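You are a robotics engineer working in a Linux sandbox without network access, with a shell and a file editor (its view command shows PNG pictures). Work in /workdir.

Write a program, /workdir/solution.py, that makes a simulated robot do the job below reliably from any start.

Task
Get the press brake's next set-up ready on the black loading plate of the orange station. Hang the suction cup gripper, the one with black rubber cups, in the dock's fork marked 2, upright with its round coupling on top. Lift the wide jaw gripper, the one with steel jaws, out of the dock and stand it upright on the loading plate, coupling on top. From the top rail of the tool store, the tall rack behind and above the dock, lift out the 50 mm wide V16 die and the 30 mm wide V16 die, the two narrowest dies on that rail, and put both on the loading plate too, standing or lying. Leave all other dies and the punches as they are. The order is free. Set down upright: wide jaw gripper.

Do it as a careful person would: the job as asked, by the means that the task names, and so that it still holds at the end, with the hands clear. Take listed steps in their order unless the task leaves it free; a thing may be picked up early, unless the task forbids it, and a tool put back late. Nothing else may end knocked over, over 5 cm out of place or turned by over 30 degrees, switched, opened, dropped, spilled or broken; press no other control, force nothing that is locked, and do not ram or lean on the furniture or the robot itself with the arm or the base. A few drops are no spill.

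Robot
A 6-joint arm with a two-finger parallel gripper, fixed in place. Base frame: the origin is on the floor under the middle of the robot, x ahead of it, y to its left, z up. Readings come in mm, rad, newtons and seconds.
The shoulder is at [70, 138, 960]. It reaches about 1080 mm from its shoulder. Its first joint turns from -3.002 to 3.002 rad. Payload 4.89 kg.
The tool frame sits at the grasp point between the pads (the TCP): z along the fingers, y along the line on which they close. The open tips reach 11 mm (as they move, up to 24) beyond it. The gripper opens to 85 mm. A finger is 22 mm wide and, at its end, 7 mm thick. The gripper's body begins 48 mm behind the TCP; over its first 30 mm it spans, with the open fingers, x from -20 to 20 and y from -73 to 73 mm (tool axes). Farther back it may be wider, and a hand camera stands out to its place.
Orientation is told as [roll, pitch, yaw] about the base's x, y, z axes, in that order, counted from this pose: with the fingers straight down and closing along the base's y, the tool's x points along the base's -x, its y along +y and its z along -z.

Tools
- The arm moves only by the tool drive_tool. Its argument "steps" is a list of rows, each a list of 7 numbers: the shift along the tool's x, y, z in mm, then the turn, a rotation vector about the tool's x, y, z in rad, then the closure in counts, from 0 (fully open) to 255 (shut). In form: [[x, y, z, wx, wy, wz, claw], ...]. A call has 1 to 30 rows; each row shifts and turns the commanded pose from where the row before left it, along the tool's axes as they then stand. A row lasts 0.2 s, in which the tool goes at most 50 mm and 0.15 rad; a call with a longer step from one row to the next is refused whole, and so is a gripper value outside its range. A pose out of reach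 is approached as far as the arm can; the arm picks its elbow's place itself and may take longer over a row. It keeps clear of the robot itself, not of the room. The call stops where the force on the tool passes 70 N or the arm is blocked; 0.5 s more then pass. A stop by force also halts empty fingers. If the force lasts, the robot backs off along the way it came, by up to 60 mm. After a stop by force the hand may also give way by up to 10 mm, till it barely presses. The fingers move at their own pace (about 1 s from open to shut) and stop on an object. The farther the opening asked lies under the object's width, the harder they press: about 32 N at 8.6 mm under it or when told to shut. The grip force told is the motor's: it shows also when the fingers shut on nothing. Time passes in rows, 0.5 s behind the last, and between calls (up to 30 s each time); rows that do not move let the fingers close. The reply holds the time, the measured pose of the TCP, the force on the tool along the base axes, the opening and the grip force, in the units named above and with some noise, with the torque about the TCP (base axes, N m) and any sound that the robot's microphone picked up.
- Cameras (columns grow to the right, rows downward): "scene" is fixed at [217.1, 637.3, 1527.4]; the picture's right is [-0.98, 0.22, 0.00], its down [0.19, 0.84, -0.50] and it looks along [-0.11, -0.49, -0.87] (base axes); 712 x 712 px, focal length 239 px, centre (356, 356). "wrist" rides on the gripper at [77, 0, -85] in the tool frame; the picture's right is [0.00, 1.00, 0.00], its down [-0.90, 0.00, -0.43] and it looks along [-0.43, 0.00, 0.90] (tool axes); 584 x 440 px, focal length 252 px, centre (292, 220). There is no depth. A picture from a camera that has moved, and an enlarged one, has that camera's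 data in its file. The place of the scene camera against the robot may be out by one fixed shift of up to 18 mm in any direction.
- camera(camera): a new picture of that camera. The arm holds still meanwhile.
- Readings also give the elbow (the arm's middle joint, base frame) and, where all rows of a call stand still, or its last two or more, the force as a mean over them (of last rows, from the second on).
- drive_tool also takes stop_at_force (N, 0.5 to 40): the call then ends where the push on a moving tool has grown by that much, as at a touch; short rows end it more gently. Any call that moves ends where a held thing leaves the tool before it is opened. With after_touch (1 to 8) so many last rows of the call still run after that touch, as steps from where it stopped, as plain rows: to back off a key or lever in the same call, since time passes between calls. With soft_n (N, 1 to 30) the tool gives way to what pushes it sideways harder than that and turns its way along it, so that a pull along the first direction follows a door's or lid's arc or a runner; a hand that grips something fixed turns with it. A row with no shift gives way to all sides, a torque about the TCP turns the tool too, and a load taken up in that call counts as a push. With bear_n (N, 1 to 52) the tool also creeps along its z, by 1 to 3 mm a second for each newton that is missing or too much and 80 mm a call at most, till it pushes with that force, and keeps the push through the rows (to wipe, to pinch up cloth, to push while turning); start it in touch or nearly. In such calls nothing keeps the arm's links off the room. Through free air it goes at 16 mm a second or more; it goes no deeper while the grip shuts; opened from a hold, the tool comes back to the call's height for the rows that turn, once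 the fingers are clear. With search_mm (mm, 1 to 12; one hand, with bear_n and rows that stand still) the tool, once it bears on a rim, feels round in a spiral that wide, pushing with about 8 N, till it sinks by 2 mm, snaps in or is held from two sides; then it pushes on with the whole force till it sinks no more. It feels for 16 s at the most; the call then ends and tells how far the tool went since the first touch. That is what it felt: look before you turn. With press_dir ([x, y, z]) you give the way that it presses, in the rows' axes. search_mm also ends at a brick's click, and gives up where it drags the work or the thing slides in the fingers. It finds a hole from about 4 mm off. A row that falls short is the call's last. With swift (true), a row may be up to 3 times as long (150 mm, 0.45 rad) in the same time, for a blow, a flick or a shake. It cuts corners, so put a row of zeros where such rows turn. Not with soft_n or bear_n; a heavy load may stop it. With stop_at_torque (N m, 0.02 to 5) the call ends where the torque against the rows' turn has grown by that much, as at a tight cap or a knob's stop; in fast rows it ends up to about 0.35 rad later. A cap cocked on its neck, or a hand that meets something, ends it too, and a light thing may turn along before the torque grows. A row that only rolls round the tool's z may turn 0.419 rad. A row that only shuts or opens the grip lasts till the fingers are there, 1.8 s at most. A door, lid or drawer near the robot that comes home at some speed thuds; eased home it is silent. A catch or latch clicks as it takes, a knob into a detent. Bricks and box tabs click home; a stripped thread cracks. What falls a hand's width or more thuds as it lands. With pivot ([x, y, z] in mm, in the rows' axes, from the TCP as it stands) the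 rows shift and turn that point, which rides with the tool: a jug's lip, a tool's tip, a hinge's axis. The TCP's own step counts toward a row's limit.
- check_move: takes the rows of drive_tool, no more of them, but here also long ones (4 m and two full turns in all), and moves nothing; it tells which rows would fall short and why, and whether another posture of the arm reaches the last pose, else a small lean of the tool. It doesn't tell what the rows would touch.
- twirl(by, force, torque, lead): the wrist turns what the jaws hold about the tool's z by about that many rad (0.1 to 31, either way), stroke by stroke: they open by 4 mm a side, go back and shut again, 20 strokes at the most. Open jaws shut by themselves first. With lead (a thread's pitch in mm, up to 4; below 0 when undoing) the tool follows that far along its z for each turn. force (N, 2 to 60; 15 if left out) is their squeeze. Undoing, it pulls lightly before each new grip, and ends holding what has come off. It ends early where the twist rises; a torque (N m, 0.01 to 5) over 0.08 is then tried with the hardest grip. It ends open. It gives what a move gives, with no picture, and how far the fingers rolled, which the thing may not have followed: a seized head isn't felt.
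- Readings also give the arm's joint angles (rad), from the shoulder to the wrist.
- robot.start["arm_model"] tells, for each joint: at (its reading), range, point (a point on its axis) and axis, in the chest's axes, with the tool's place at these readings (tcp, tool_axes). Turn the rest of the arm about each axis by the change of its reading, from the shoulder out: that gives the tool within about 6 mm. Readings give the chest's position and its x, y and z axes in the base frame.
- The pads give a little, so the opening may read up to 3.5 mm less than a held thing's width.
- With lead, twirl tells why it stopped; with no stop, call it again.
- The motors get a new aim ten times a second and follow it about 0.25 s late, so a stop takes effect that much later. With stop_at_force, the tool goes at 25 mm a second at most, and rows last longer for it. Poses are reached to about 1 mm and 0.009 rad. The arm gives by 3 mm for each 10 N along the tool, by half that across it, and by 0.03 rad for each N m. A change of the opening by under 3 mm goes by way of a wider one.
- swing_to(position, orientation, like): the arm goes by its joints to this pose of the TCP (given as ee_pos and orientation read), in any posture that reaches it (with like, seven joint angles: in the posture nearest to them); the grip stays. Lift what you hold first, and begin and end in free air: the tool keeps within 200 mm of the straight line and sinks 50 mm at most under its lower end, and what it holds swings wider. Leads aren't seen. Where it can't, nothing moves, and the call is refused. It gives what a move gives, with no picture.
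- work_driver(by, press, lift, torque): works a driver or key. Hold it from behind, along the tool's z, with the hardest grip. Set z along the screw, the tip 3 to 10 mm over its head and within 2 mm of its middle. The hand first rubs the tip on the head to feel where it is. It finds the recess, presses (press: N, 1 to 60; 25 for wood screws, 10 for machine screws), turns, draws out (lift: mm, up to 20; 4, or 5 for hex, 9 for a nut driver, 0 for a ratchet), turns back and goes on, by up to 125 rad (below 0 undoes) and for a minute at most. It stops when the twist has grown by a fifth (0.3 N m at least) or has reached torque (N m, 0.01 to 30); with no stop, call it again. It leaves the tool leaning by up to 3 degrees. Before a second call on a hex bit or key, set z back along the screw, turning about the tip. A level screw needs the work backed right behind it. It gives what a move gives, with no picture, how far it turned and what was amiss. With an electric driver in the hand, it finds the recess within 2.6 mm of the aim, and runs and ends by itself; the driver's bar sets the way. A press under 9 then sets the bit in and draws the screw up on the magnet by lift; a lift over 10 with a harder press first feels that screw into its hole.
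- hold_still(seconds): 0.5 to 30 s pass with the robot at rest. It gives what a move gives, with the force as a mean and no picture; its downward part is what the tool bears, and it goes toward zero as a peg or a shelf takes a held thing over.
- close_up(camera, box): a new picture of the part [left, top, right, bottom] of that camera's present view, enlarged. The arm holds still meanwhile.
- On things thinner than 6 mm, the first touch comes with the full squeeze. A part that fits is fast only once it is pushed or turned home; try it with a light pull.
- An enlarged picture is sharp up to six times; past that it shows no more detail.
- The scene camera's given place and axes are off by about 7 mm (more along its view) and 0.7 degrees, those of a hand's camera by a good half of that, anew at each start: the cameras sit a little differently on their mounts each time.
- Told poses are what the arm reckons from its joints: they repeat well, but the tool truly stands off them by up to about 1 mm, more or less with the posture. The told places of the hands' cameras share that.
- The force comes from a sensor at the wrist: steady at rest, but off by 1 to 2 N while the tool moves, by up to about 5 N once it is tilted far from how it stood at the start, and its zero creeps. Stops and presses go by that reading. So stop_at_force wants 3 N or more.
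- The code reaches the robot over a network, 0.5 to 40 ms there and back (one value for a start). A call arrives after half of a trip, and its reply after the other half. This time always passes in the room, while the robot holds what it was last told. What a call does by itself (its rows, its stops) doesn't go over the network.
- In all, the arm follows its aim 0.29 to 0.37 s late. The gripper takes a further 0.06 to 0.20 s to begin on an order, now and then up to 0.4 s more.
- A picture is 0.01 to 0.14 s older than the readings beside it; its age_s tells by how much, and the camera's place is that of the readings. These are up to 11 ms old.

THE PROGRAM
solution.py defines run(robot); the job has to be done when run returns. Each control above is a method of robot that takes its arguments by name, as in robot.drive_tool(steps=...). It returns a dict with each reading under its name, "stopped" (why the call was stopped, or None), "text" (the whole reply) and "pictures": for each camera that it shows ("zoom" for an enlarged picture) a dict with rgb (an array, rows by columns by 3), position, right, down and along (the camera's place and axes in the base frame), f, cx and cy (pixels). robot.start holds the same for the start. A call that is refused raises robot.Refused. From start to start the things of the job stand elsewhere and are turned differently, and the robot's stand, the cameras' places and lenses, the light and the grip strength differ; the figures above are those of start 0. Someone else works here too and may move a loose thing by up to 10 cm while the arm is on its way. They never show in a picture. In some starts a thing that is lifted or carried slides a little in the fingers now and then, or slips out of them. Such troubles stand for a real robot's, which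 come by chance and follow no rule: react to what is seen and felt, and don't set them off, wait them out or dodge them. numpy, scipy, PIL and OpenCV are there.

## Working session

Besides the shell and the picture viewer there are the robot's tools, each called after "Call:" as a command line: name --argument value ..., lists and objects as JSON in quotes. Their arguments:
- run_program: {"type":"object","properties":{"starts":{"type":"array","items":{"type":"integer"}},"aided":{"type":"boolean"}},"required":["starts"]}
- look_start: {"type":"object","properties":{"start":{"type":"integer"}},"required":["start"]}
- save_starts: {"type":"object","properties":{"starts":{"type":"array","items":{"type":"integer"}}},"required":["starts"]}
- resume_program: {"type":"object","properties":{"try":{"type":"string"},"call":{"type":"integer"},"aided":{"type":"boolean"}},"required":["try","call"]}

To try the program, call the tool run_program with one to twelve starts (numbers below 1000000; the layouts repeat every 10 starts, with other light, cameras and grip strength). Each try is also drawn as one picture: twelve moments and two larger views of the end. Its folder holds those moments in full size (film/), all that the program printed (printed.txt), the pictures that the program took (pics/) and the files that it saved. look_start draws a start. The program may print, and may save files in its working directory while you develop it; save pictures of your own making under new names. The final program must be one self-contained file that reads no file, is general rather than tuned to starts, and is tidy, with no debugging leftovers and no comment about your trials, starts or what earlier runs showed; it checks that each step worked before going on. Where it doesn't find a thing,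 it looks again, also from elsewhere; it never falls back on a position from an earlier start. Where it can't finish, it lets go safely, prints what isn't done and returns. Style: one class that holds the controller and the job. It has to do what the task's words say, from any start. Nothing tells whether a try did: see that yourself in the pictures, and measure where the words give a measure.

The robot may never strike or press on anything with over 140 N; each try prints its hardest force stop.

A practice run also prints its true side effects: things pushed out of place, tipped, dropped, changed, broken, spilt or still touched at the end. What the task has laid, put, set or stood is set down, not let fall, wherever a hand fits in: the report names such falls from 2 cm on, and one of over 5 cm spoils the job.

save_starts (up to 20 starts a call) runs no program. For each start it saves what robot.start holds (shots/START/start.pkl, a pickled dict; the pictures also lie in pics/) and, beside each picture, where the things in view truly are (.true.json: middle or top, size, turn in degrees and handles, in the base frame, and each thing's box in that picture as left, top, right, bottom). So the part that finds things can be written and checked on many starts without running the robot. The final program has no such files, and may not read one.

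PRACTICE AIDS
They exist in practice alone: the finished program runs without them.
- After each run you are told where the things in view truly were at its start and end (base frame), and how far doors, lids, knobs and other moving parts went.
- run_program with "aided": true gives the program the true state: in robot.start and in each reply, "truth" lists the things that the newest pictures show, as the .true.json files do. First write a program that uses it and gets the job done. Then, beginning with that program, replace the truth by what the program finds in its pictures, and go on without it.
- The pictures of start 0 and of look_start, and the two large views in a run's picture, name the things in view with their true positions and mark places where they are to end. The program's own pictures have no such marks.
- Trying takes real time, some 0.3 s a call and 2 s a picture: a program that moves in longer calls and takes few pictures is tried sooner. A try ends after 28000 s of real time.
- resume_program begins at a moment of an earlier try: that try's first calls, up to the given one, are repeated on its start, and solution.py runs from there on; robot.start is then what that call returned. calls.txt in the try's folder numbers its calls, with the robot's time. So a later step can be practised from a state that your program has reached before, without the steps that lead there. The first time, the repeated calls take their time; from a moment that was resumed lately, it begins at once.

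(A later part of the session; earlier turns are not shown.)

```bash
cd /workdir; ls; ls runs | tail -15; cat dev/core.py
```

```text
ba.py
ba2.py
ba3.py
boxes.py
cal.py
cc.py
cellinfo.py
dev
fam.py
geo.py
ik4.py
lay.py
loc.py
mast.py
mkres.py
mont.py
pics
pl.py
rail.py
runs
shots
sim.py
solution.py
start0
t.py
v
043_start52
044_start52
045_start52
046_start62
046_start63
046_start64
046_start66
046_start67
046_start68
046_start69
046_start70
046_start71
046_start73
046_start75
046_start85
"""Make the press brake's next set-up ready on the loading plate.

The station, the dock and the tool store form one rigid cell. The program finds it by the plate's
screws and the label of fork 2, and plans in its frame: the origin is on the floor under the middle
of the plate's loading area, y runs from the tool store to the station, z up. Every loose thing is
measured in a picture just before it is gripped. Lengths are in mm, forces in N.
"""
import cv2
import numpy as np
from scipy import ndimage
from scipy.optimize import least_squares
from scipy.spatial import cKDTree
from scipy.spatial.transform import Rotation

X, Y, Z = np.eye(3)

# The arm: first joint, link lengths, joint ranges, and the tool's axes at zero orientation.
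SHOULDER = np.array([60.0, 0.0, 960.0])
UPPER_ARM, FOREARM, SIDE_OFFSET, WRIST_LINK, HAND = 425.0, 392.0, 134.0, 100.0, 242.0
JOINT_RANGE = np.array([[-2.96, 2.96], [-1.65, 1.95], [0.04, 2.86], [-1.15, 4.76], [-2.96, 2.96], [-3.05, 3.05]])
TOOL_AT_ZERO = np.diag([-1.0, 1.0, -1.0])
FINGER_WIDTH, FINGER_THICKNESS, SHUT = 22.0, 7.0, 255

# The loading plate and the white screws in it.
PLATE_Z = 800.0
PLATE_MIDDLE, PLATE_HALF = np.array([25.0, 0.0, PLATE_Z]), 120.0
LOADING_AREA_HALF = np.array([75.0, 110.0])
FEELER_END = np.array([91.0, -15.0, PLATE_Z])  # the thickness feeler's arm runs from here to the plate's far edge
CLEAR_Z = 1050.0  # the empty hand passes over the station and the dock at this height
SCREWS = np.array([(x, y, PLATE_Z - 1) for x, y in [
    (-67.4, -105.0), (-4.2, -105.0), (58.9, -105.0), (101.0, -103.9), (144.0, -102.9),
    (-67.3, -38.9), (-4.2, -38.8), (50.9, -38.8), (88.9, -36.8), (131.0, -35.8),
    (-67.3, 24.3), (-1.3, 24.3), (55.8, 24.3), (-64.3, 67.4), (3.7, 64.3), (55.7, 64.4), (7.7, 101.4), (57.8, 101.4),
    (113.0, 29.3), (113.0, 50.3), (113.0, 71.3), (113.0, 92.4), (133.0, 29.3), (133.0, 50.3), (133.0, 71.3), (133.0, 92.4)]])

# The dock: the label of fork 2, its strokes, and a hanging gripper's flange relative to that label.
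LABEL = np.array([-306.0, -783.5, 800.0])
DIGIT_TWO = np.array([(8.5, -10.5), (3.1, -15.5), (-5.9, -14.2), (-8.0, -6.8), (-4.0, -2.3), (10.5, 12.4), (-9.0, 12.8)])
LABEL_TO_SEAT = np.array([0.0, 91.5, -10.0])
FORK_PITCH = 151.0
FINGER_ROOM = 14.0  # this far before its seat, a finger fits behind a hanging flange

# A gripper's coupling. Its place is the middle of the flange's upper face.
FLANGE_WIDTH, FLANGE_THICKNESS, FLANGE_HEIGHT = 68.0, 12.0, 122.0
FLANGE_RADIUS, BOSS_RADIUS, BOSS_HEIGHT = 33.3, 15.7, 12.0
RIM_GRIP, DEEP_GRIP = 10.0, 22.0  # how far the fingertips reach under the flange's upper face

# The dies on the top rail. They stand on their shoulders, with a tang in the rail's slot.
DIE_FACE_Y, DIE_TOP_Z, DIE_SHOULDER_Z, DIE_LENGTH, DIE_THICKNESS = -1026.0, 1495.0, 1357.0, 160.0, 28.0
DIE_BALANCE_Z, DIE_WEIGHT_PER_MM, DIE_BEVEL = 1419.0, 0.314, 1.0
DIE_SECTION = (-510.0, -200.0)
RACK_FRONT_Y, FINGER_GAP, LEAST_GAP = -900.0, 18.0, 13.0

# Where the things go on the plate, and a place just off its open side.
DIE_SPOTS = {30.0: np.array([53.0, -30.0, PLATE_Z]), 50.0: np.array([-48.0, -30.0, PLATE_Z])}
GRIPPER_SPOT = np.array([7.0, 80.0, PLATE_Z + FLANGE_HEIGHT])
PLATE_GATE = np.array([7.0, -130.0, PLATE_Z + FLANGE_HEIGHT])


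class SetupJob:
    """The arm's controller, its vision and the job."""

    def __init__(self, robot):
        self.robot = robot
        self.reading = robot.start
        self.origin, self.axes = np.zeros(3), np.eye(3)  # the cell in the base frame
        self.mount = np.zeros(6)  # the wrist camera's turn and shift from its told pose
        self.aim = self.measured_pose()  # the commanded pose in the base frame
        self.claw = 0
        self.trail = []  # the poses passed since the thing in the hand was gripped
        self.sightings = []
        self.seat = None  # where a flange hangs in fork 2
        self.dock_lean = 0.0
        lens = robot.start["pictures"]["wrist"]
        position, tool = self.aim
        self.lens = lens
        self.lens_position = tool.T @ (lens["position"] - position)
        self.lens_axes = tool.T @ np.column_stack([lens["right"], lens["down"], lens["along"]])

    # ---------------------------------------------------------------- geometry

    @staticmethod
    def turn(axis, angle):
        return Rotation.from_rotvec(axis * angle).as_matrix()

    def tool_down(self, heading, lean=0.0):
        """Fingers down and the camera's side toward heading, leaning away from it (degrees)."""
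        return self.turn(Z, np.radians(heading - 180)) @ self.turn(Y, np.radians(-lean)) @ TOOL_AT_ZERO

    def tool_level(self, slant=0.0, dip=0.0):
        """Fingers toward the tool store with the camera underneath, turned left by slant and down by dip (degrees)."""
        return self.turn(X, np.radians(dip)) @ self.turn(Z, np.radians(-slant)) @ np.column_stack([-Z, X, -Y])

    @staticmethod
    def tip_reach(opening):
        """How far the fingertips stand beyond the TCP at this opening."""
        return np.sqrt(57.15 ** 2 - (opening / 2 - 5) ** 2) - 32.95

    def arm_pose(self, q):
        pitch = q[1] + q[2] - q[3]
        wrist = [UPPER_ARM * np.sin(q[1]) + FOREARM * np.sin(q[1] + q[2]) + WRIST_LINK * np.cos(pitch), SIDE_OFFSET,
                 UPPER_ARM * np.cos(q[1]) + FOREARM * np.cos(q[1] + q[2]) - WRIST_LINK * np.sin(pitch)]
        tool = Rotation.from_euler("ZYX", [q[0], pitch, np.pi / 2 - q[4]]).as_matrix() @ TOOL_AT_ZERO @ self.turn(Z, q[5])
        return SHOULDER + self.turn(Z, q[0]) @ wrist + HAND * tool[:, 2], tool

    def arm_joints(self, position, tool):
        """The elbow-up joint angles for a pose in the base frame."""
        wrist = position - HAND * tool[:, 2] - SHOULDER
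        reach = np.sqrt(max(wrist[0] ** 2 + wrist[1] ** 2 - SIDE_OFFSET ** 2, 0.0))
        pan = np.arctan2(wrist[1], wrist[0]) - np.arctan2(SIDE_OFFSET, reach)
        pitch, side, roll = Rotation.from_matrix(self.turn(Z, -pan) @ tool @ TOOL_AT_ZERO).as_euler("YXZ")
        out, up = reach - WRIST_LINK * np.cos(pitch), wrist[2] + WRIST_LINK * np.sin(pitch)
        bend = (out ** 2 + up ** 2 - UPPER_ARM ** 2 - FOREARM ** 2) / (2 * UPPER_ARM * FOREARM)
        elbow = np.arccos(np.clip(bend, -1, 1))
        lift = np.arctan2(out, up) - np.arctan2(FOREARM * np.sin(elbow), UPPER_ARM + FOREARM * np.cos(elbow))
        q = np.array([pan, lift, elbow, (lift + elbow - pitch + 1.3) % (2 * np.pi) - 1.3, np.pi / 2 - side, -roll])
        if reach == 0 or (q < JOINT_RANGE[:, 0]).any() or (q > JOINT_RANGE[:, 1]).any():
            raise RuntimeError("a pose is out of the arm's reach")
        return q

    # ---------------------------------------------------------------- motion

    def measured_pose(self):
        turned = Rotation.from_euler("xyz", self.reading["orientation"]).as_matrix()
        return np.array(self.reading["ee_pos"], float), turned @ TOOL_AT_ZERO

    def to_base(self, position, tool):
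        return self.origin + self.axes @ np.asarray(position, float), self.axes @ tool

    @property
    def position(self):
        return self.axes.T @ (self.measured_pose()[0] - self.origin)

    @property
    def tool(self):
        return self.axes.T @ self.aim[1]

    def rows(self, path):
        """The steps that lead from each pose in the base frame to the next."""
        return [[*map(float, a[1].T @ (b[0] - a[0])), *map(float, Rotation.from_matrix(a[1].T @ b[1]).as_rotvec()), self.claw]
                for a, b in zip(path, path[1:])]

    def follow(self, poses, **options):
        """Drive through poses in the base frame. Returns whether the robot stopped on the way."""
        for first in range(0, len(poses), 30):
            path = [self.aim] + poses[first:first + 30]
            self.reading = self.robot.drive_tool(steps=self.rows(path), **options)
            stopped = bool(self.reading["stopped"]) or "out of reach" in self.reading["text"]
            if stopped:
                position, tool = self.measured_pose()
                path = path[:np.argmin([self.miss(pose) for pose in path]) + 1]
                path.append((position, path[-1][1] if self.miss((position, path[-1][1])) < 3 else tool))
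            self.aim = path[-1]
            if self.trail and not self.holding:
                self.trail = []
                raise RuntimeError("the held thing slipped out of the fingers")
            if self.trail:
                self.trail += path
            if stopped:
                return True
        return False

    def glide(self, pose_at, step):
        """Follow pose_at(0..1) with a soft start and end. Returns whether the robot stopped on the way."""
        samples = [pose_at(s) for s in np.linspace(0, 1, 21)]
        length = max(max(np.linalg.norm(b[0] - a[0]), 335 * Rotation.from_matrix(a[1].T @ b[1]).magnitude())
                     for a, b in zip(samples, samples[1:])) * 20
        count = int(np.ceil(length / step)) + 3
        speed = np.minimum(1, np.minimum(np.arange(1, count + 1), np.arange(count, 0, -1)) / 3)
        return self.follow([pose_at(s) for s in np.cumsum(speed) / speed.sum()] + [pose_at(1.0)])

    def straight_path(self, goal):
        position, tool = self.aim
        rotation = Rotation.from_matrix(tool.T @ goal[1]).as_rotvec()
        return lambda s: (position + s * (goal[0] - position), tool @ self.turn(rotation, s))

    def joint_path(self, goal):
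        first, last = self.arm_joints(*self.aim), self.arm_joints(*goal)
        return lambda s: self.arm_pose(first + s * (last - first))

    def miss(self, goal):
        """How far the tool is from a pose in the base frame; 0.01 rad count as 1 mm."""
        position, tool = self.measured_pose()
        return max(np.linalg.norm(position - goal[0]), 100 * Rotation.from_matrix(tool.T @ goal[1]).magnitude())

    def move(self, position, tool=None, step=45.0, sweep=False):
        """Go through free air to a pose in the cell, in a line or by the joints, and make sure of the arrival."""
        goal = self.to_base(position, self.tool if tool is None else tool)
        path = self.joint_path if sweep else self.straight_path
        for _ in range(3):
            if self.glide(path(goal), min(step, 25.0) if self.holding else step):
                raise RuntimeError(f"a move was stopped ({self.reading['stopped'] or 'out of reach'})")
            if self.miss(goal) > 2:
                self.rest()
            if self.miss(goal) <= 2:
                return
            reached, turned = self.measured_pose()
            self.aim = reached, goal[1] if self.miss((reached, goal[1])) < 2 else turned
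        if self.miss(goal) > 4:
            raise RuntimeError("the arm fell short of a pose")

    def reaches(self, position, tool):
        """Whether the arm can go by its joints to a pose in the cell."""
        try:
            path = self.joint_path(self.to_base(position, tool))
        except RuntimeError:
            return False
        reply = self.robot.check_move(steps=self.rows([self.aim] + [path(s) for s in np.linspace(0, 1, 13)[1:]]))
        return "fall short" not in reply["text"]

    def feel(self, position, force, step=5.0):
        """Go slowly in a line to a position in the cell. Returns whether something was touched on the way."""
        goal = self.to_base(position, self.tool)
        path, count = self.straight_path(goal), int(np.linalg.norm(goal[0] - self.aim[0]) / step) + 1
        return self.follow([path(s) for s in np.linspace(0, 1, count + 1)[1:]], stop_at_force=force)

    def rest(self, rows=3):
        self.follow([self.aim] * rows)

    def set_opening(self, opening):
        self.claw = int(np.interp(opening, [0, 8.7, 31.2, 58.5, 75.6, 85], [SHUT, 230, 160, 80, 30, 0]))
        self.trail = []
        self.rest()

    @property
    def holding(self):
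        return self.claw == SHUT and self.reading["gripper_width"] > 20

    def grip(self, width):
        """Shut the fingers. Returns whether they hold something of this width."""
        self.set_opening(0)
        if width - 5 < self.reading["gripper_width"] < width + 2.5:
            self.trail = [self.aim]
        return bool(self.trail)

    def rise(self, height):
        """Go straight up to this height. Where the arm is too short for that, the hand is drawn in on the way."""
        if self.position[2] < height - 2:
            position = np.array([*self.position[:2], height])
            outward = (position - self.axes.T @ (SHOULDER - self.origin)) * [1, 1, 0]
            if np.linalg.norm(outward) > 650 and not self.reaches(position, self.tool):
                position -= 0.12 * outward
            self.move(position)

    # ---------------------------------------------------------------- pictures

    @staticmethod
    def make_view(picture, camera):
        axes = np.column_stack([picture["right"], picture["down"], picture["along"]])
        return dict(picture, camera=camera, position=np.array(picture["position"], float), axes=axes)

    def look(self, camera="wrist"):
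        return self.make_view(self.robot.camera(camera=camera)["pictures"][camera], camera)

    def close_up(self, view, pixels):
        """An enlarged picture of the part of a camera's present view that holds these pixels."""
        size = np.array(view["rgb"].shape[1::-1])
        low = np.clip(pixels.min(0), 0, size - 60)
        high = np.clip(pixels.max(0), low + 60, size)
        reply = self.robot.close_up(camera=view["camera"], box=[int(v) for v in (*low, *high)])
        return self.make_view(reply["pictures"]["zoom"], view["camera"])

    def look_at(self, middle, half):
        """An enlarged wrist picture of the box round a point of the cell."""
        position, tool = self.measured_pose()
        view = dict(self.lens, camera="wrist", position=position + tool @ self.lens_position, axes=tool @ self.lens_axes)
        corners = np.array(np.meshgrid([-1, 1], [-1, 1], [-1, 1])).reshape(3, -1).T
        return self.close_up(view, self.project(view, middle + corners * half))

    def view_from(self, target, distance, tool):
        """Bring the wrist camera to a distance from a point of the cell, facing it. Returns whether that is in reach."""
        position = target - tool @ (self.lens_position + distance * self.lens_axes[:, 2])
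        if not self.reaches(position, tool):
            return False
        self.move(position, tool, sweep=True)
        return True

    def camera_pose(self, view):
        """A picture's place and axes in the cell."""
        mount = self.mount if view["camera"] == "wrist" else np.zeros(6)
        position = view["position"] + view["axes"] @ mount[3:]
< truncated lines 324-709 >
... """Draw the wide jaw gripper out of its fork and bring it to the plate's open side."""
        for fork in (1, 3, 4):
            place = self.search_hanging(self.seat + (2 - fork) * FORK_PITCH * X, 50)
            if place is not None:
                break
        else:
            raise RuntimeError("the wide jaw gripper was not found in the dock")
        parked = np.array([place[0], self.seat[1] + FINGER_ROOM, place[2]])
        self.shift_in_fork(place, parked)
        place = self.grip_coupling(parked, DEEP_GRIP, 76)
        if place is None:
            raise RuntimeError("the wide jaw gripper could not be gripped")
        lifted = self.over_coupling(place, DEEP_GRIP) + 5 * Z
        self.feel(lifted, 35, step=2)
        if self.feel(lifted + 80 * Y, 10):
            raise RuntimeError("the wide jaw gripper did not come out of its fork")
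        self.move(self.position + 40 * Y + 60 * Z)
        self.rise(PLATE_GATE[2] + 55)
        self.move(PLATE_GATE + 55 * Z, self.tool_down(270, self.dock_lean), sweep=True)

    def stand_wide_jaw_gripper(self):
        """Returns whether the wide jaw gripper stands on the loading area; if it does not, works on that."""
        place = self.search_standing()
        if place is not None and (np.abs(place[:2]) < LOADING_AREA_HALF - 20).all():
            return True
        if place is None:
            self.take_from_dock()
        else:
            self.lift_from_plate(270, 0, 60)
        self.move(GRIPPER_SPOT + 50 * Z)
        offset = self.held_coupling()
        self.move(GRIPPER_SPOT + 35 * Z - offset)
        self.set_down(GRIPPER_SPOT - offset)
        self.set_opening(85)
        self.move(self.position + 70 * Z, step=15)
        return False

    # ---------------------------------------------------------------- the dies

    def go_to_rack_hub(self):
        self.move([-250, -660, 1250], self.tool_down(95), sweep=True)

    def survey_rail(self, widths):
        """Look at the top rail from before it. Returns the left and right x of its dies, with one of these widths among them."""
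        for x in (-385, -420, -350):
            for slant in (0, 30, 40):
                if self.reaches([x, RACK_FRONT_Y, 1460], self.tool_level(slant)):
                    self.move([x, RACK_FRONT_Y, 1460], self.tool_level(slant), sweep=True)
                    dies = self.find_dies(self.look_at([np.mean(DIE_SECTION), DIE_FACE_Y, DIE_TOP_Z - 60], (165, 0, 70)))
                    if any(abs(right - left - width) < 3 for left, right in dies[:-1] for width in widths):
                        return dies
                    break
        raise RuntimeError("the dies were not found on the top rail")

    def works_at(self, position, tool):
        """Whether the hand reaches a pose at the rail, and the way back from it, with something to spare."""
        return all(self.reaches(position - 5 * X - back * tool[:, 2], tool) for back in (0, 60))

    def die_grasp(self, width, middle, slant):
        """The pose and the opening to grip a die at its balance point: by its sides or, at a slant, by two opposite edges."""
        tool = self.tool_level(slant)
        back_edge = np.array([width, -DIE_THICKNESS, 0]) / 2 @ tool
        opening = 2 * back_edge[1]
        depth = abs(back_edge[2]) + (6 if slant else 0) - self.tip_reach(opening)
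        return np.array([middle, DIE_FACE_Y - DIE_THICKNESS / 2, DIE_BALANCE_Z]) + depth * tool[:, 2], tool, opening

    def plan_grip(self, dies, widths):
        """How to get at one of these dies: its index and width, the hand's slant and how far the die must first go left."""
        for width in widths:
            index = next((k for k, (left, right) in enumerate(dies[:-1]) if abs(right - left - width) < 3), None)
            if index is None:
                continue
            diagonal = np.degrees(np.arctan2(DIE_THICKNESS, width))
            for slant in (0.0, diagonal, diagonal + 3, diagonal + 6):
                lack = max(FINGER_GAP, 2 * slant) - (dies[index + 1][0] - dies[index][1])
                shift = lack + 4 if lack > 0 else 0.0
                taken = sum(right - left + LEAST_GAP for left, right in dies[:index]) + LEAST_GAP
                position, tool, _ = self.die_grasp(width, np.mean(dies[index]) - shift, slant)
                if dies[index][0] - shift - taken > DIE_SECTION[0] and self.works_at(position, tool):
                    return index, width, slant, shift
        raise RuntimeError("there is no way to get at the dies")

    def push_die(self, edge, gap, distance):
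        """Push a die to the left by its right edge. A close neighbour is first rocked back a little, which bares that edge."""
        low = DIE_SHOULDER_Z + 38
        height = low if gap > LEAST_GAP else low + 32
        for slant in (0, 24, 30, 36, 42, 48, 54):
            tool = self.tool_level(slant, 8)
            if slant >= 30 and gap > FINGER_GAP:
                opening, corner, depth = 0.0, -FINGER_THICKNESS, 7.0
            else:
                opening = 45.0 if slant else 76.0
                corner, depth = opening / 2, 11 - FINGER_THICKNESS * np.sin(np.radians(slant))
            tip = tool @ [0, corner, self.tip_reach(opening)]
            start = np.array([edge + 3.5, DIE_FACE_Y, height]) - tip
            inside = start - depth * Y
            end = np.array([inside[0] - min(distance, 35) - 6, inside[1], low - tip[2]])
            if self.works_at(end, tool):
                break
        else:
            raise RuntimeError("the die is out of reach")
        self.note("push", edge, gap, distance, slant)
        self.set_opening(opening)
        self.move(start + 16 * Y - 45 * tool[:, 2], tool, sweep=True)
        self.move(start + 16 * Y, step=20)
        for position in (inside, inside - min(12, distance) * X, end):
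            if self.feel(position, 35, step=1.0):
                break
        self.feel(self.position + 5 * X, 20, step=2)
        self.feel(self.position + 20 * Y, 20)
        self.move(self.position - 50 * tool[:, 2], step=20)

    def lift_die(self, edge, room):
        """Tip the gripped die over its left shoulder, so that it leans on the lower finger, and lift it off the rail."""
        grasp, tool = self.position, self.tool
        pivot = np.array([edge, grasp[1], DIE_SHOULDER_Z])
        for lean in np.arcsin(np.clip((room - 15) / (DIE_TOP_Z - DIE_SHOULDER_Z), 0, 0.57)) * np.array([1, 0.5, 0]):
            turns = [self.turn(Y, -angle) for angle in np.linspace(0, lean, int(lean / 0.03) + 1)]
            path = [(pivot + turn @ (grasp - pivot), turn @ tool) for turn in turns]
            path += [(path[-1][0] + rise * Z, path[-1][1]) for rise in np.linspace(0, 36, 13)[1:]]
            if lean == 0 or self.works_at(*path[-1]):
                break
        if self.follow([self.to_base(*pose) for pose in path[1:]], stop_at_force=30):
            raise RuntimeError("the die did not come out of the rail")
        self.move(self.position - 60 * self.tool[:, 2], step=15)

    def take_die(self, widths):
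        """Make room round one of these dies, grip it and lift it out. Returns its width and the hand's slant."""
        for _ in range(10):
            dies = self.survey_rail(widths)
            index, width, slant, shift = self.plan_grip(dies, widths)
            left, right = dies[index]
            room = left - (dies[index - 1][1] if index else DIE_SECTION[0])
            self.note("plan", width, slant, shift, room)
            if index and room - shift < LEAST_GAP:
                self.push_die(left - room, room, FINGER_GAP + shift - room)
            elif shift:
                self.push_die(right, dies[index + 1][0] - right, shift)
            else:
                grasp, tool, opening = self.die_grasp(width, (left + right) / 2, slant)
                self.set_opening(opening + 9)
                self.move(grasp - 50 * tool[:, 2], tool, sweep=True)
                if not self.feel(grasp, 5) and self.grip(opening):
                    self.lift_die((left + right - width) / 2, 0 if slant else room)
                    return width, slant
                self.set_opening(opening + 9)
                self.move(self.position - 60 * tool[:, 2], step=15)
        raise RuntimeError("no die could be gripped")

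    def lay_die(self, width):
        """Lower the held die till it lies flat under its own weight and a light push, and let go."""
        self.feel([*self.position[:2], PLATE_Z + 10], DIE_WEIGHT_PER_MM * width + 4, step=2)
        self.note("die down", self.position)
        if self.position[2] > PLATE_Z + 52:
            raise RuntimeError("the die met something on its way down")
        self.set_opening(self.reading["gripper_width"] + 10)
        self.move(self.position - 50 * self.tool[:, 2], step=15)
        self.rise(CLEAR_Z)
        self.set_opening(85)

    def bring_die(self, widths):
        """Fetch one of these dies from the rail. It is carried on its side, resting on the lower finger."""
        self.rise(CLEAR_Z)
        self.go_to_rack_hub()
        width, slant = self.take_die(widths)
        spot, on_side = DIE_SPOTS[width], self.turn(Y, -np.pi / 2) @ self.tool_level()
        self.move([-290, -840, 1430], on_side)
        self.move([-250, -680, 1300], self.turn(X, np.pi / 4) @ on_side, sweep=True)
        self.move([120, -110, 1100], self.turn(Y, -np.pi / 4) @ self.tool_down(90), sweep=True)
        self.move(spot + 200 * Z, self.turn(Y, np.radians(slant / 2)) @ self.tool_down(90), step=15, sweep=True)
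        self.move(spot + 110 * Z, step=15)
        self.lay_die(width)

    def straighten_die(self, width, middle, heading):
        """Move a die that lies astray on the plate to its spot, gripping it where the fingers clear the feeler."""
        tool = self.tool_down(180 + heading)
        for along in (0, 15, -15, 30, -30):
            fingers = middle + along * tool[:, 0] + np.outer([-1, 1], tool[:, 1]) * (width / 2 + 10) - FEELER_END
            if np.hypot(fingers[:, 0], np.minimum(fingers[:, 1], 0)).min() > 16:
                break
        grasp = np.array([*middle[:2], PLATE_Z + 3 + self.tip_reach(width)]) + along * tool[:, 0]
        self.set_opening(width + 12)
        self.move(grasp + 150 * Z, tool, sweep=True)
        if self.feel(grasp, 5) or not self.grip(width):
            self.set_opening(width + 12)
            raise RuntimeError("the die on the plate could not be gripped")
        lifted = grasp + (4 if along else 60) * Z  # held off its middle, a die would swing out of the fingers
        self.feel(lifted, 35)
        self.move([*(DIE_SPOTS[width] - along * Y)[:2], lifted[2]], self.tool_down(270), step=10)
        self.lay_die(width)

    def search_lying(self):
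        """The middle and the heading of each die that lies on the plate, by its width."""
        lying = {}

        def find_both(view):
            for width in DIE_SPOTS.keys() - lying.keys():
                found = self.find_lying_die(view, width)
                if found:
                    lying[width] = found
            return lying if len(lying) == len(DIE_SPOTS) else None

        self.search(PLATE_MIDDLE + 30 * Z, (160, 160, 0), ((270, 5), (200, 0)), find_both)
        return lying

    def load_dies(self, keep_room=True):
        """Returns whether both dies lie on the loading area, leaving room for the rest if asked; if not, works on that."""
        lying = self.search_lying()
        for width, (middle, heading) in lying.items():
            off_spot = (np.abs(middle - DIE_SPOTS[width])[:2] > (11, 35)).any() or abs(heading - 90) > 12
            if off_spot and (keep_room or (np.abs(middle[:2]) > LOADING_AREA_HALF - 10).any()):
                self.straighten_die(width, middle, heading)
                return False
        missing = [width for width in DIE_SPOTS if width not in lying]
        if missing:
            self.bring_die(missing)
        return not missing

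    # ---------------------------------------------------------------- the job

    def over_plate(self):
        return np.abs(self.position - PLATE_MIDDLE)[:2].max() < PLATE_HALF - 10 and self.tool[2, 2] < -0.9

    def let_go(self):
        """Set what is held down on the plate beneath it, or else back where it came from, and open the fingers."""
        way_back = self.trail[::-1]
        if way_back and not self.over_plate():
            self.follow(way_back, stop_at_force=30)
        if self.over_plate():
            self.feel([*self.position[:2], PLATE_Z + 15], 8, step=2)
        elif way_back and self.miss(way_back[-1]) > 15:
            raise RuntimeError("there is no safe place to let go of what is held")
        self.set_opening(self.reading["gripper_width"] + 9)

    def recover(self):
        """After trouble: let go safely and bring the open hand into free air."""
        self.rest()
        if self.holding:
            self.let_go()
        if self.position[2] < CLEAR_Z or self.position[1] < RACK_FRONT_Y - 20:
            self.feel(self.position - 80 * self.tool[:, 2], 25)
        if self.position[2] > 1300:
            self.go_to_rack_hub()
        self.rise(CLEAR_Z)
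        self.set_opening(85)

    def complete(self, step):
        """Repeat a step till it finds itself done. Returns whether it did."""
        troubles = 0
        for _ in range(8):
            try:
                if step():
                    return True
            except (RuntimeError, self.robot.Refused) as trouble:
                print(f"Trouble: {trouble}.")
                self.recover()
                troubles += 1
                if troubles == 4:
                    break
        return False

    def run(self):
        """Clear the plate, load it, and look once more whether each part still holds."""
        hung = loaded = stood = False
        try:
            self.locate_station()
            self.survey_plate()
            self.survey_dock()
            hung = self.complete(self.hang_suction_gripper)
            if not hung and self.search_standing() is not None:
                raise RuntimeError("the plate is not free")
            loaded = self.complete(self.load_dies)
            stood = self.complete(self.stand_wide_jaw_gripper)
            hung = hung and self.search_hanging(self.seat, 15) is not None
            loaded = loaded and self.complete(lambda: self.load_dies(keep_room=False))
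            stood = stood and self.complete(self.stand_wide_jaw_gripper)
            self.rise(CLEAR_Z + 100)
        except (RuntimeError, self.robot.Refused) as trouble:
            print(f"Stopped: {trouble}.")
        parts = {"the suction cup gripper in fork 2": hung, "the 30 mm and 50 mm dies on the plate": loaded,
                 "the wide jaw gripper upright on the plate": stood}
        undone = [name for name, done in parts.items() if not done]
        print(f"Not done: {'; '.join(undone)}." if undone else "The set-up is ready.")


def run(robot):
    SetupJob(robot).run()
```

```bash
cd /workdir; cat dev/tail.py; for s in 66 69 68; do echo == $s; ls runs/046_start$s; cat runs/046_start$s/printed.txt; done
```

```text
# ---- development wrapper
import pickle, traceback, time, builtins
LOG=open('log.txt','w')
def log(*a): builtins.print(*a,file=LOG,flush=True)
np.set_printoptions(suppress=True, linewidth=200, precision=2)
class Dev(SetupJob):
    n = 0
    def note(self, *what):
        log('   ', *[np.round(w, 2) if isinstance(w, (float, np.floating, np.ndarray)) else w for w in what])
    def keep(self, v):
        Dev.n += 1
        d = dict(v, origin=self.origin, cell=self.axes, mount=self.mount, tcp=self.position, tool=self.tool, width=self.reading['gripper_width'])
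        pickle.dump(d, open('v%03d.pkl' % Dev.n, 'wb')); log('  pic', Dev.n, v['camera'], round(v['f']))
        return v
    def look(self, *a): return self.keep(super().look(*a))
    def close_up(self, *a): return self.keep(super().close_up(*a))
    def follow(self, poses, **o):
        import inspect
        try: st = super().follow(poses, **o)
        except RuntimeError:
            log('SLIP', self.reading['clock'], self.position.round(), self.reading['stopped']); print('slip at', self.position.round()); raise
        r = self.reading
        who = '/'.join(f.function for f in inspect.stack()[1:4] if f.function not in ('glide',))
        log('%6.1f %-42s' % (r['clock'], who), self.position.round(1), 'e', (self.axes.T @ (self.measured_pose()[0] - self.aim[0])).round(1), 'F', (self.axes.T @ r['contact_force']).round(1), 'T', (self.axes.T @ r['wrist_torque']).round(2), 'w', r['gripper_width'], r['grip_force'], (r['stopped'] or '')[:110], r.get('heard', ''))
        if 'left the tool' in (r['stopped'] or '') or r.get('heard'): print(r['clock'], who, self.position.round(), r['stopped'], r.get('heard'))
        return st
def run(robot):
    job = Dev(robot)
    try:
        job.run()
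    except Exception:
        print(traceback.format_exc()[-600:]); print(job.reading['text'][:300])
        robot.hold_still(seconds=2); job.look(); job.look('scene')
def held(job, word='sixteen'):
    r = job.robot.camera(camera='wrist'); job.keep(job.make_view(r['pictures']['wrist'], 'wrist'))
    p, R = job.measured_pose()
    for t in r.get('truth', []):
        if word in t['name'] and 'centre' in t and np.linalg.norm(t['centre'] - p) < 50:
            print('   HELD', t['name'], t['size'], 'in tool', (R.T @ (t['centre'] - p)).round(1), 'yaw', t['yaw'], 'tilt', t['tilt'], {k: v for k, v in t.items() if k not in ('name', 'size', 'centre', 'yaw', 'tilt', 'box')})
== 66
calls.txt
film
film.png
log.txt
pics
printed.txt
solution.py
v001.pkl
v002.pkl
v003.pkl
v004.pkl
v005.pkl
v006.pkl
v007.pkl
v008.pkl
v009.pkl
v010.pkl
v011.pkl
v012.pkl
v013.pkl
v014.pkl
v015.pkl
v016.pkl
v017.pkl
v018.pkl
v019.pkl
v020.pkl
v021.pkl
v022.pkl
v023.pkl
v024.pkl
v025.pkl
v026.pkl
v027.pkl
v028.pkl
v029.pkl
v030.pkl
v031.pkl
v032.pkl
v033.pkl
v034.pkl
Trouble: no gripper was found standing on the plate.
Trouble: no gripper was found standing on the plate.
Trouble: no gripper was found standing on the plate.
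Trouble: no gripper was found standing on the plate.
Stopped: the plate is not free.
Not done: the suction cup gripper in fork 2; the 30 mm and 50 mm dies on the plate; the wide jaw gripper upright on the plate.
== 69
calls.txt
film
film.png
log.txt
pics
printed.txt
solution.py
v001.pkl
v002.pkl
v003.pkl
v004.pkl
v005.pkl
v006.pkl
v007.pkl
v008.pkl
v009.pkl
v010.pkl
v011.pkl
v012.pkl
v013.pkl
v014.pkl
Trouble: the gripper in the hand was not seen.
slip at [  -7. -308.  964.]
Stopped: the held thing slipped out of the fingers.
Not done: the suction cup gripper in fork 2; the 30 mm and 50 mm dies on the plate; the wide jaw gripper upright on the plate.
== 68
calls.txt
film
film.png
log.txt
pics
printed.txt
solution.py
v001.pkl
v002.pkl
v003.pkl
v004.pkl
v005.pkl
v006.pkl
v007.pkl
v008.pkl
v009.pkl
v010.pkl
v011.pkl
v012.pkl
v013.pkl
v014.pkl
v015.pkl
v016.pkl
v017.pkl
v018.pkl
v019.pkl
v020.pkl
v021.pkl
v022.pkl
v023.pkl
v024.pkl
v025.pkl
v026.pkl
v027.pkl
v028.pkl
v029.pkl
v030.pkl
v031.pkl
v032.pkl
v033.pkl
v034.pkl
v035.pkl
v036.pkl
v037.pkl
v038.pkl
v039.pkl
Trouble: no gripper was found standing on the plate.
The set-up is ready.
```

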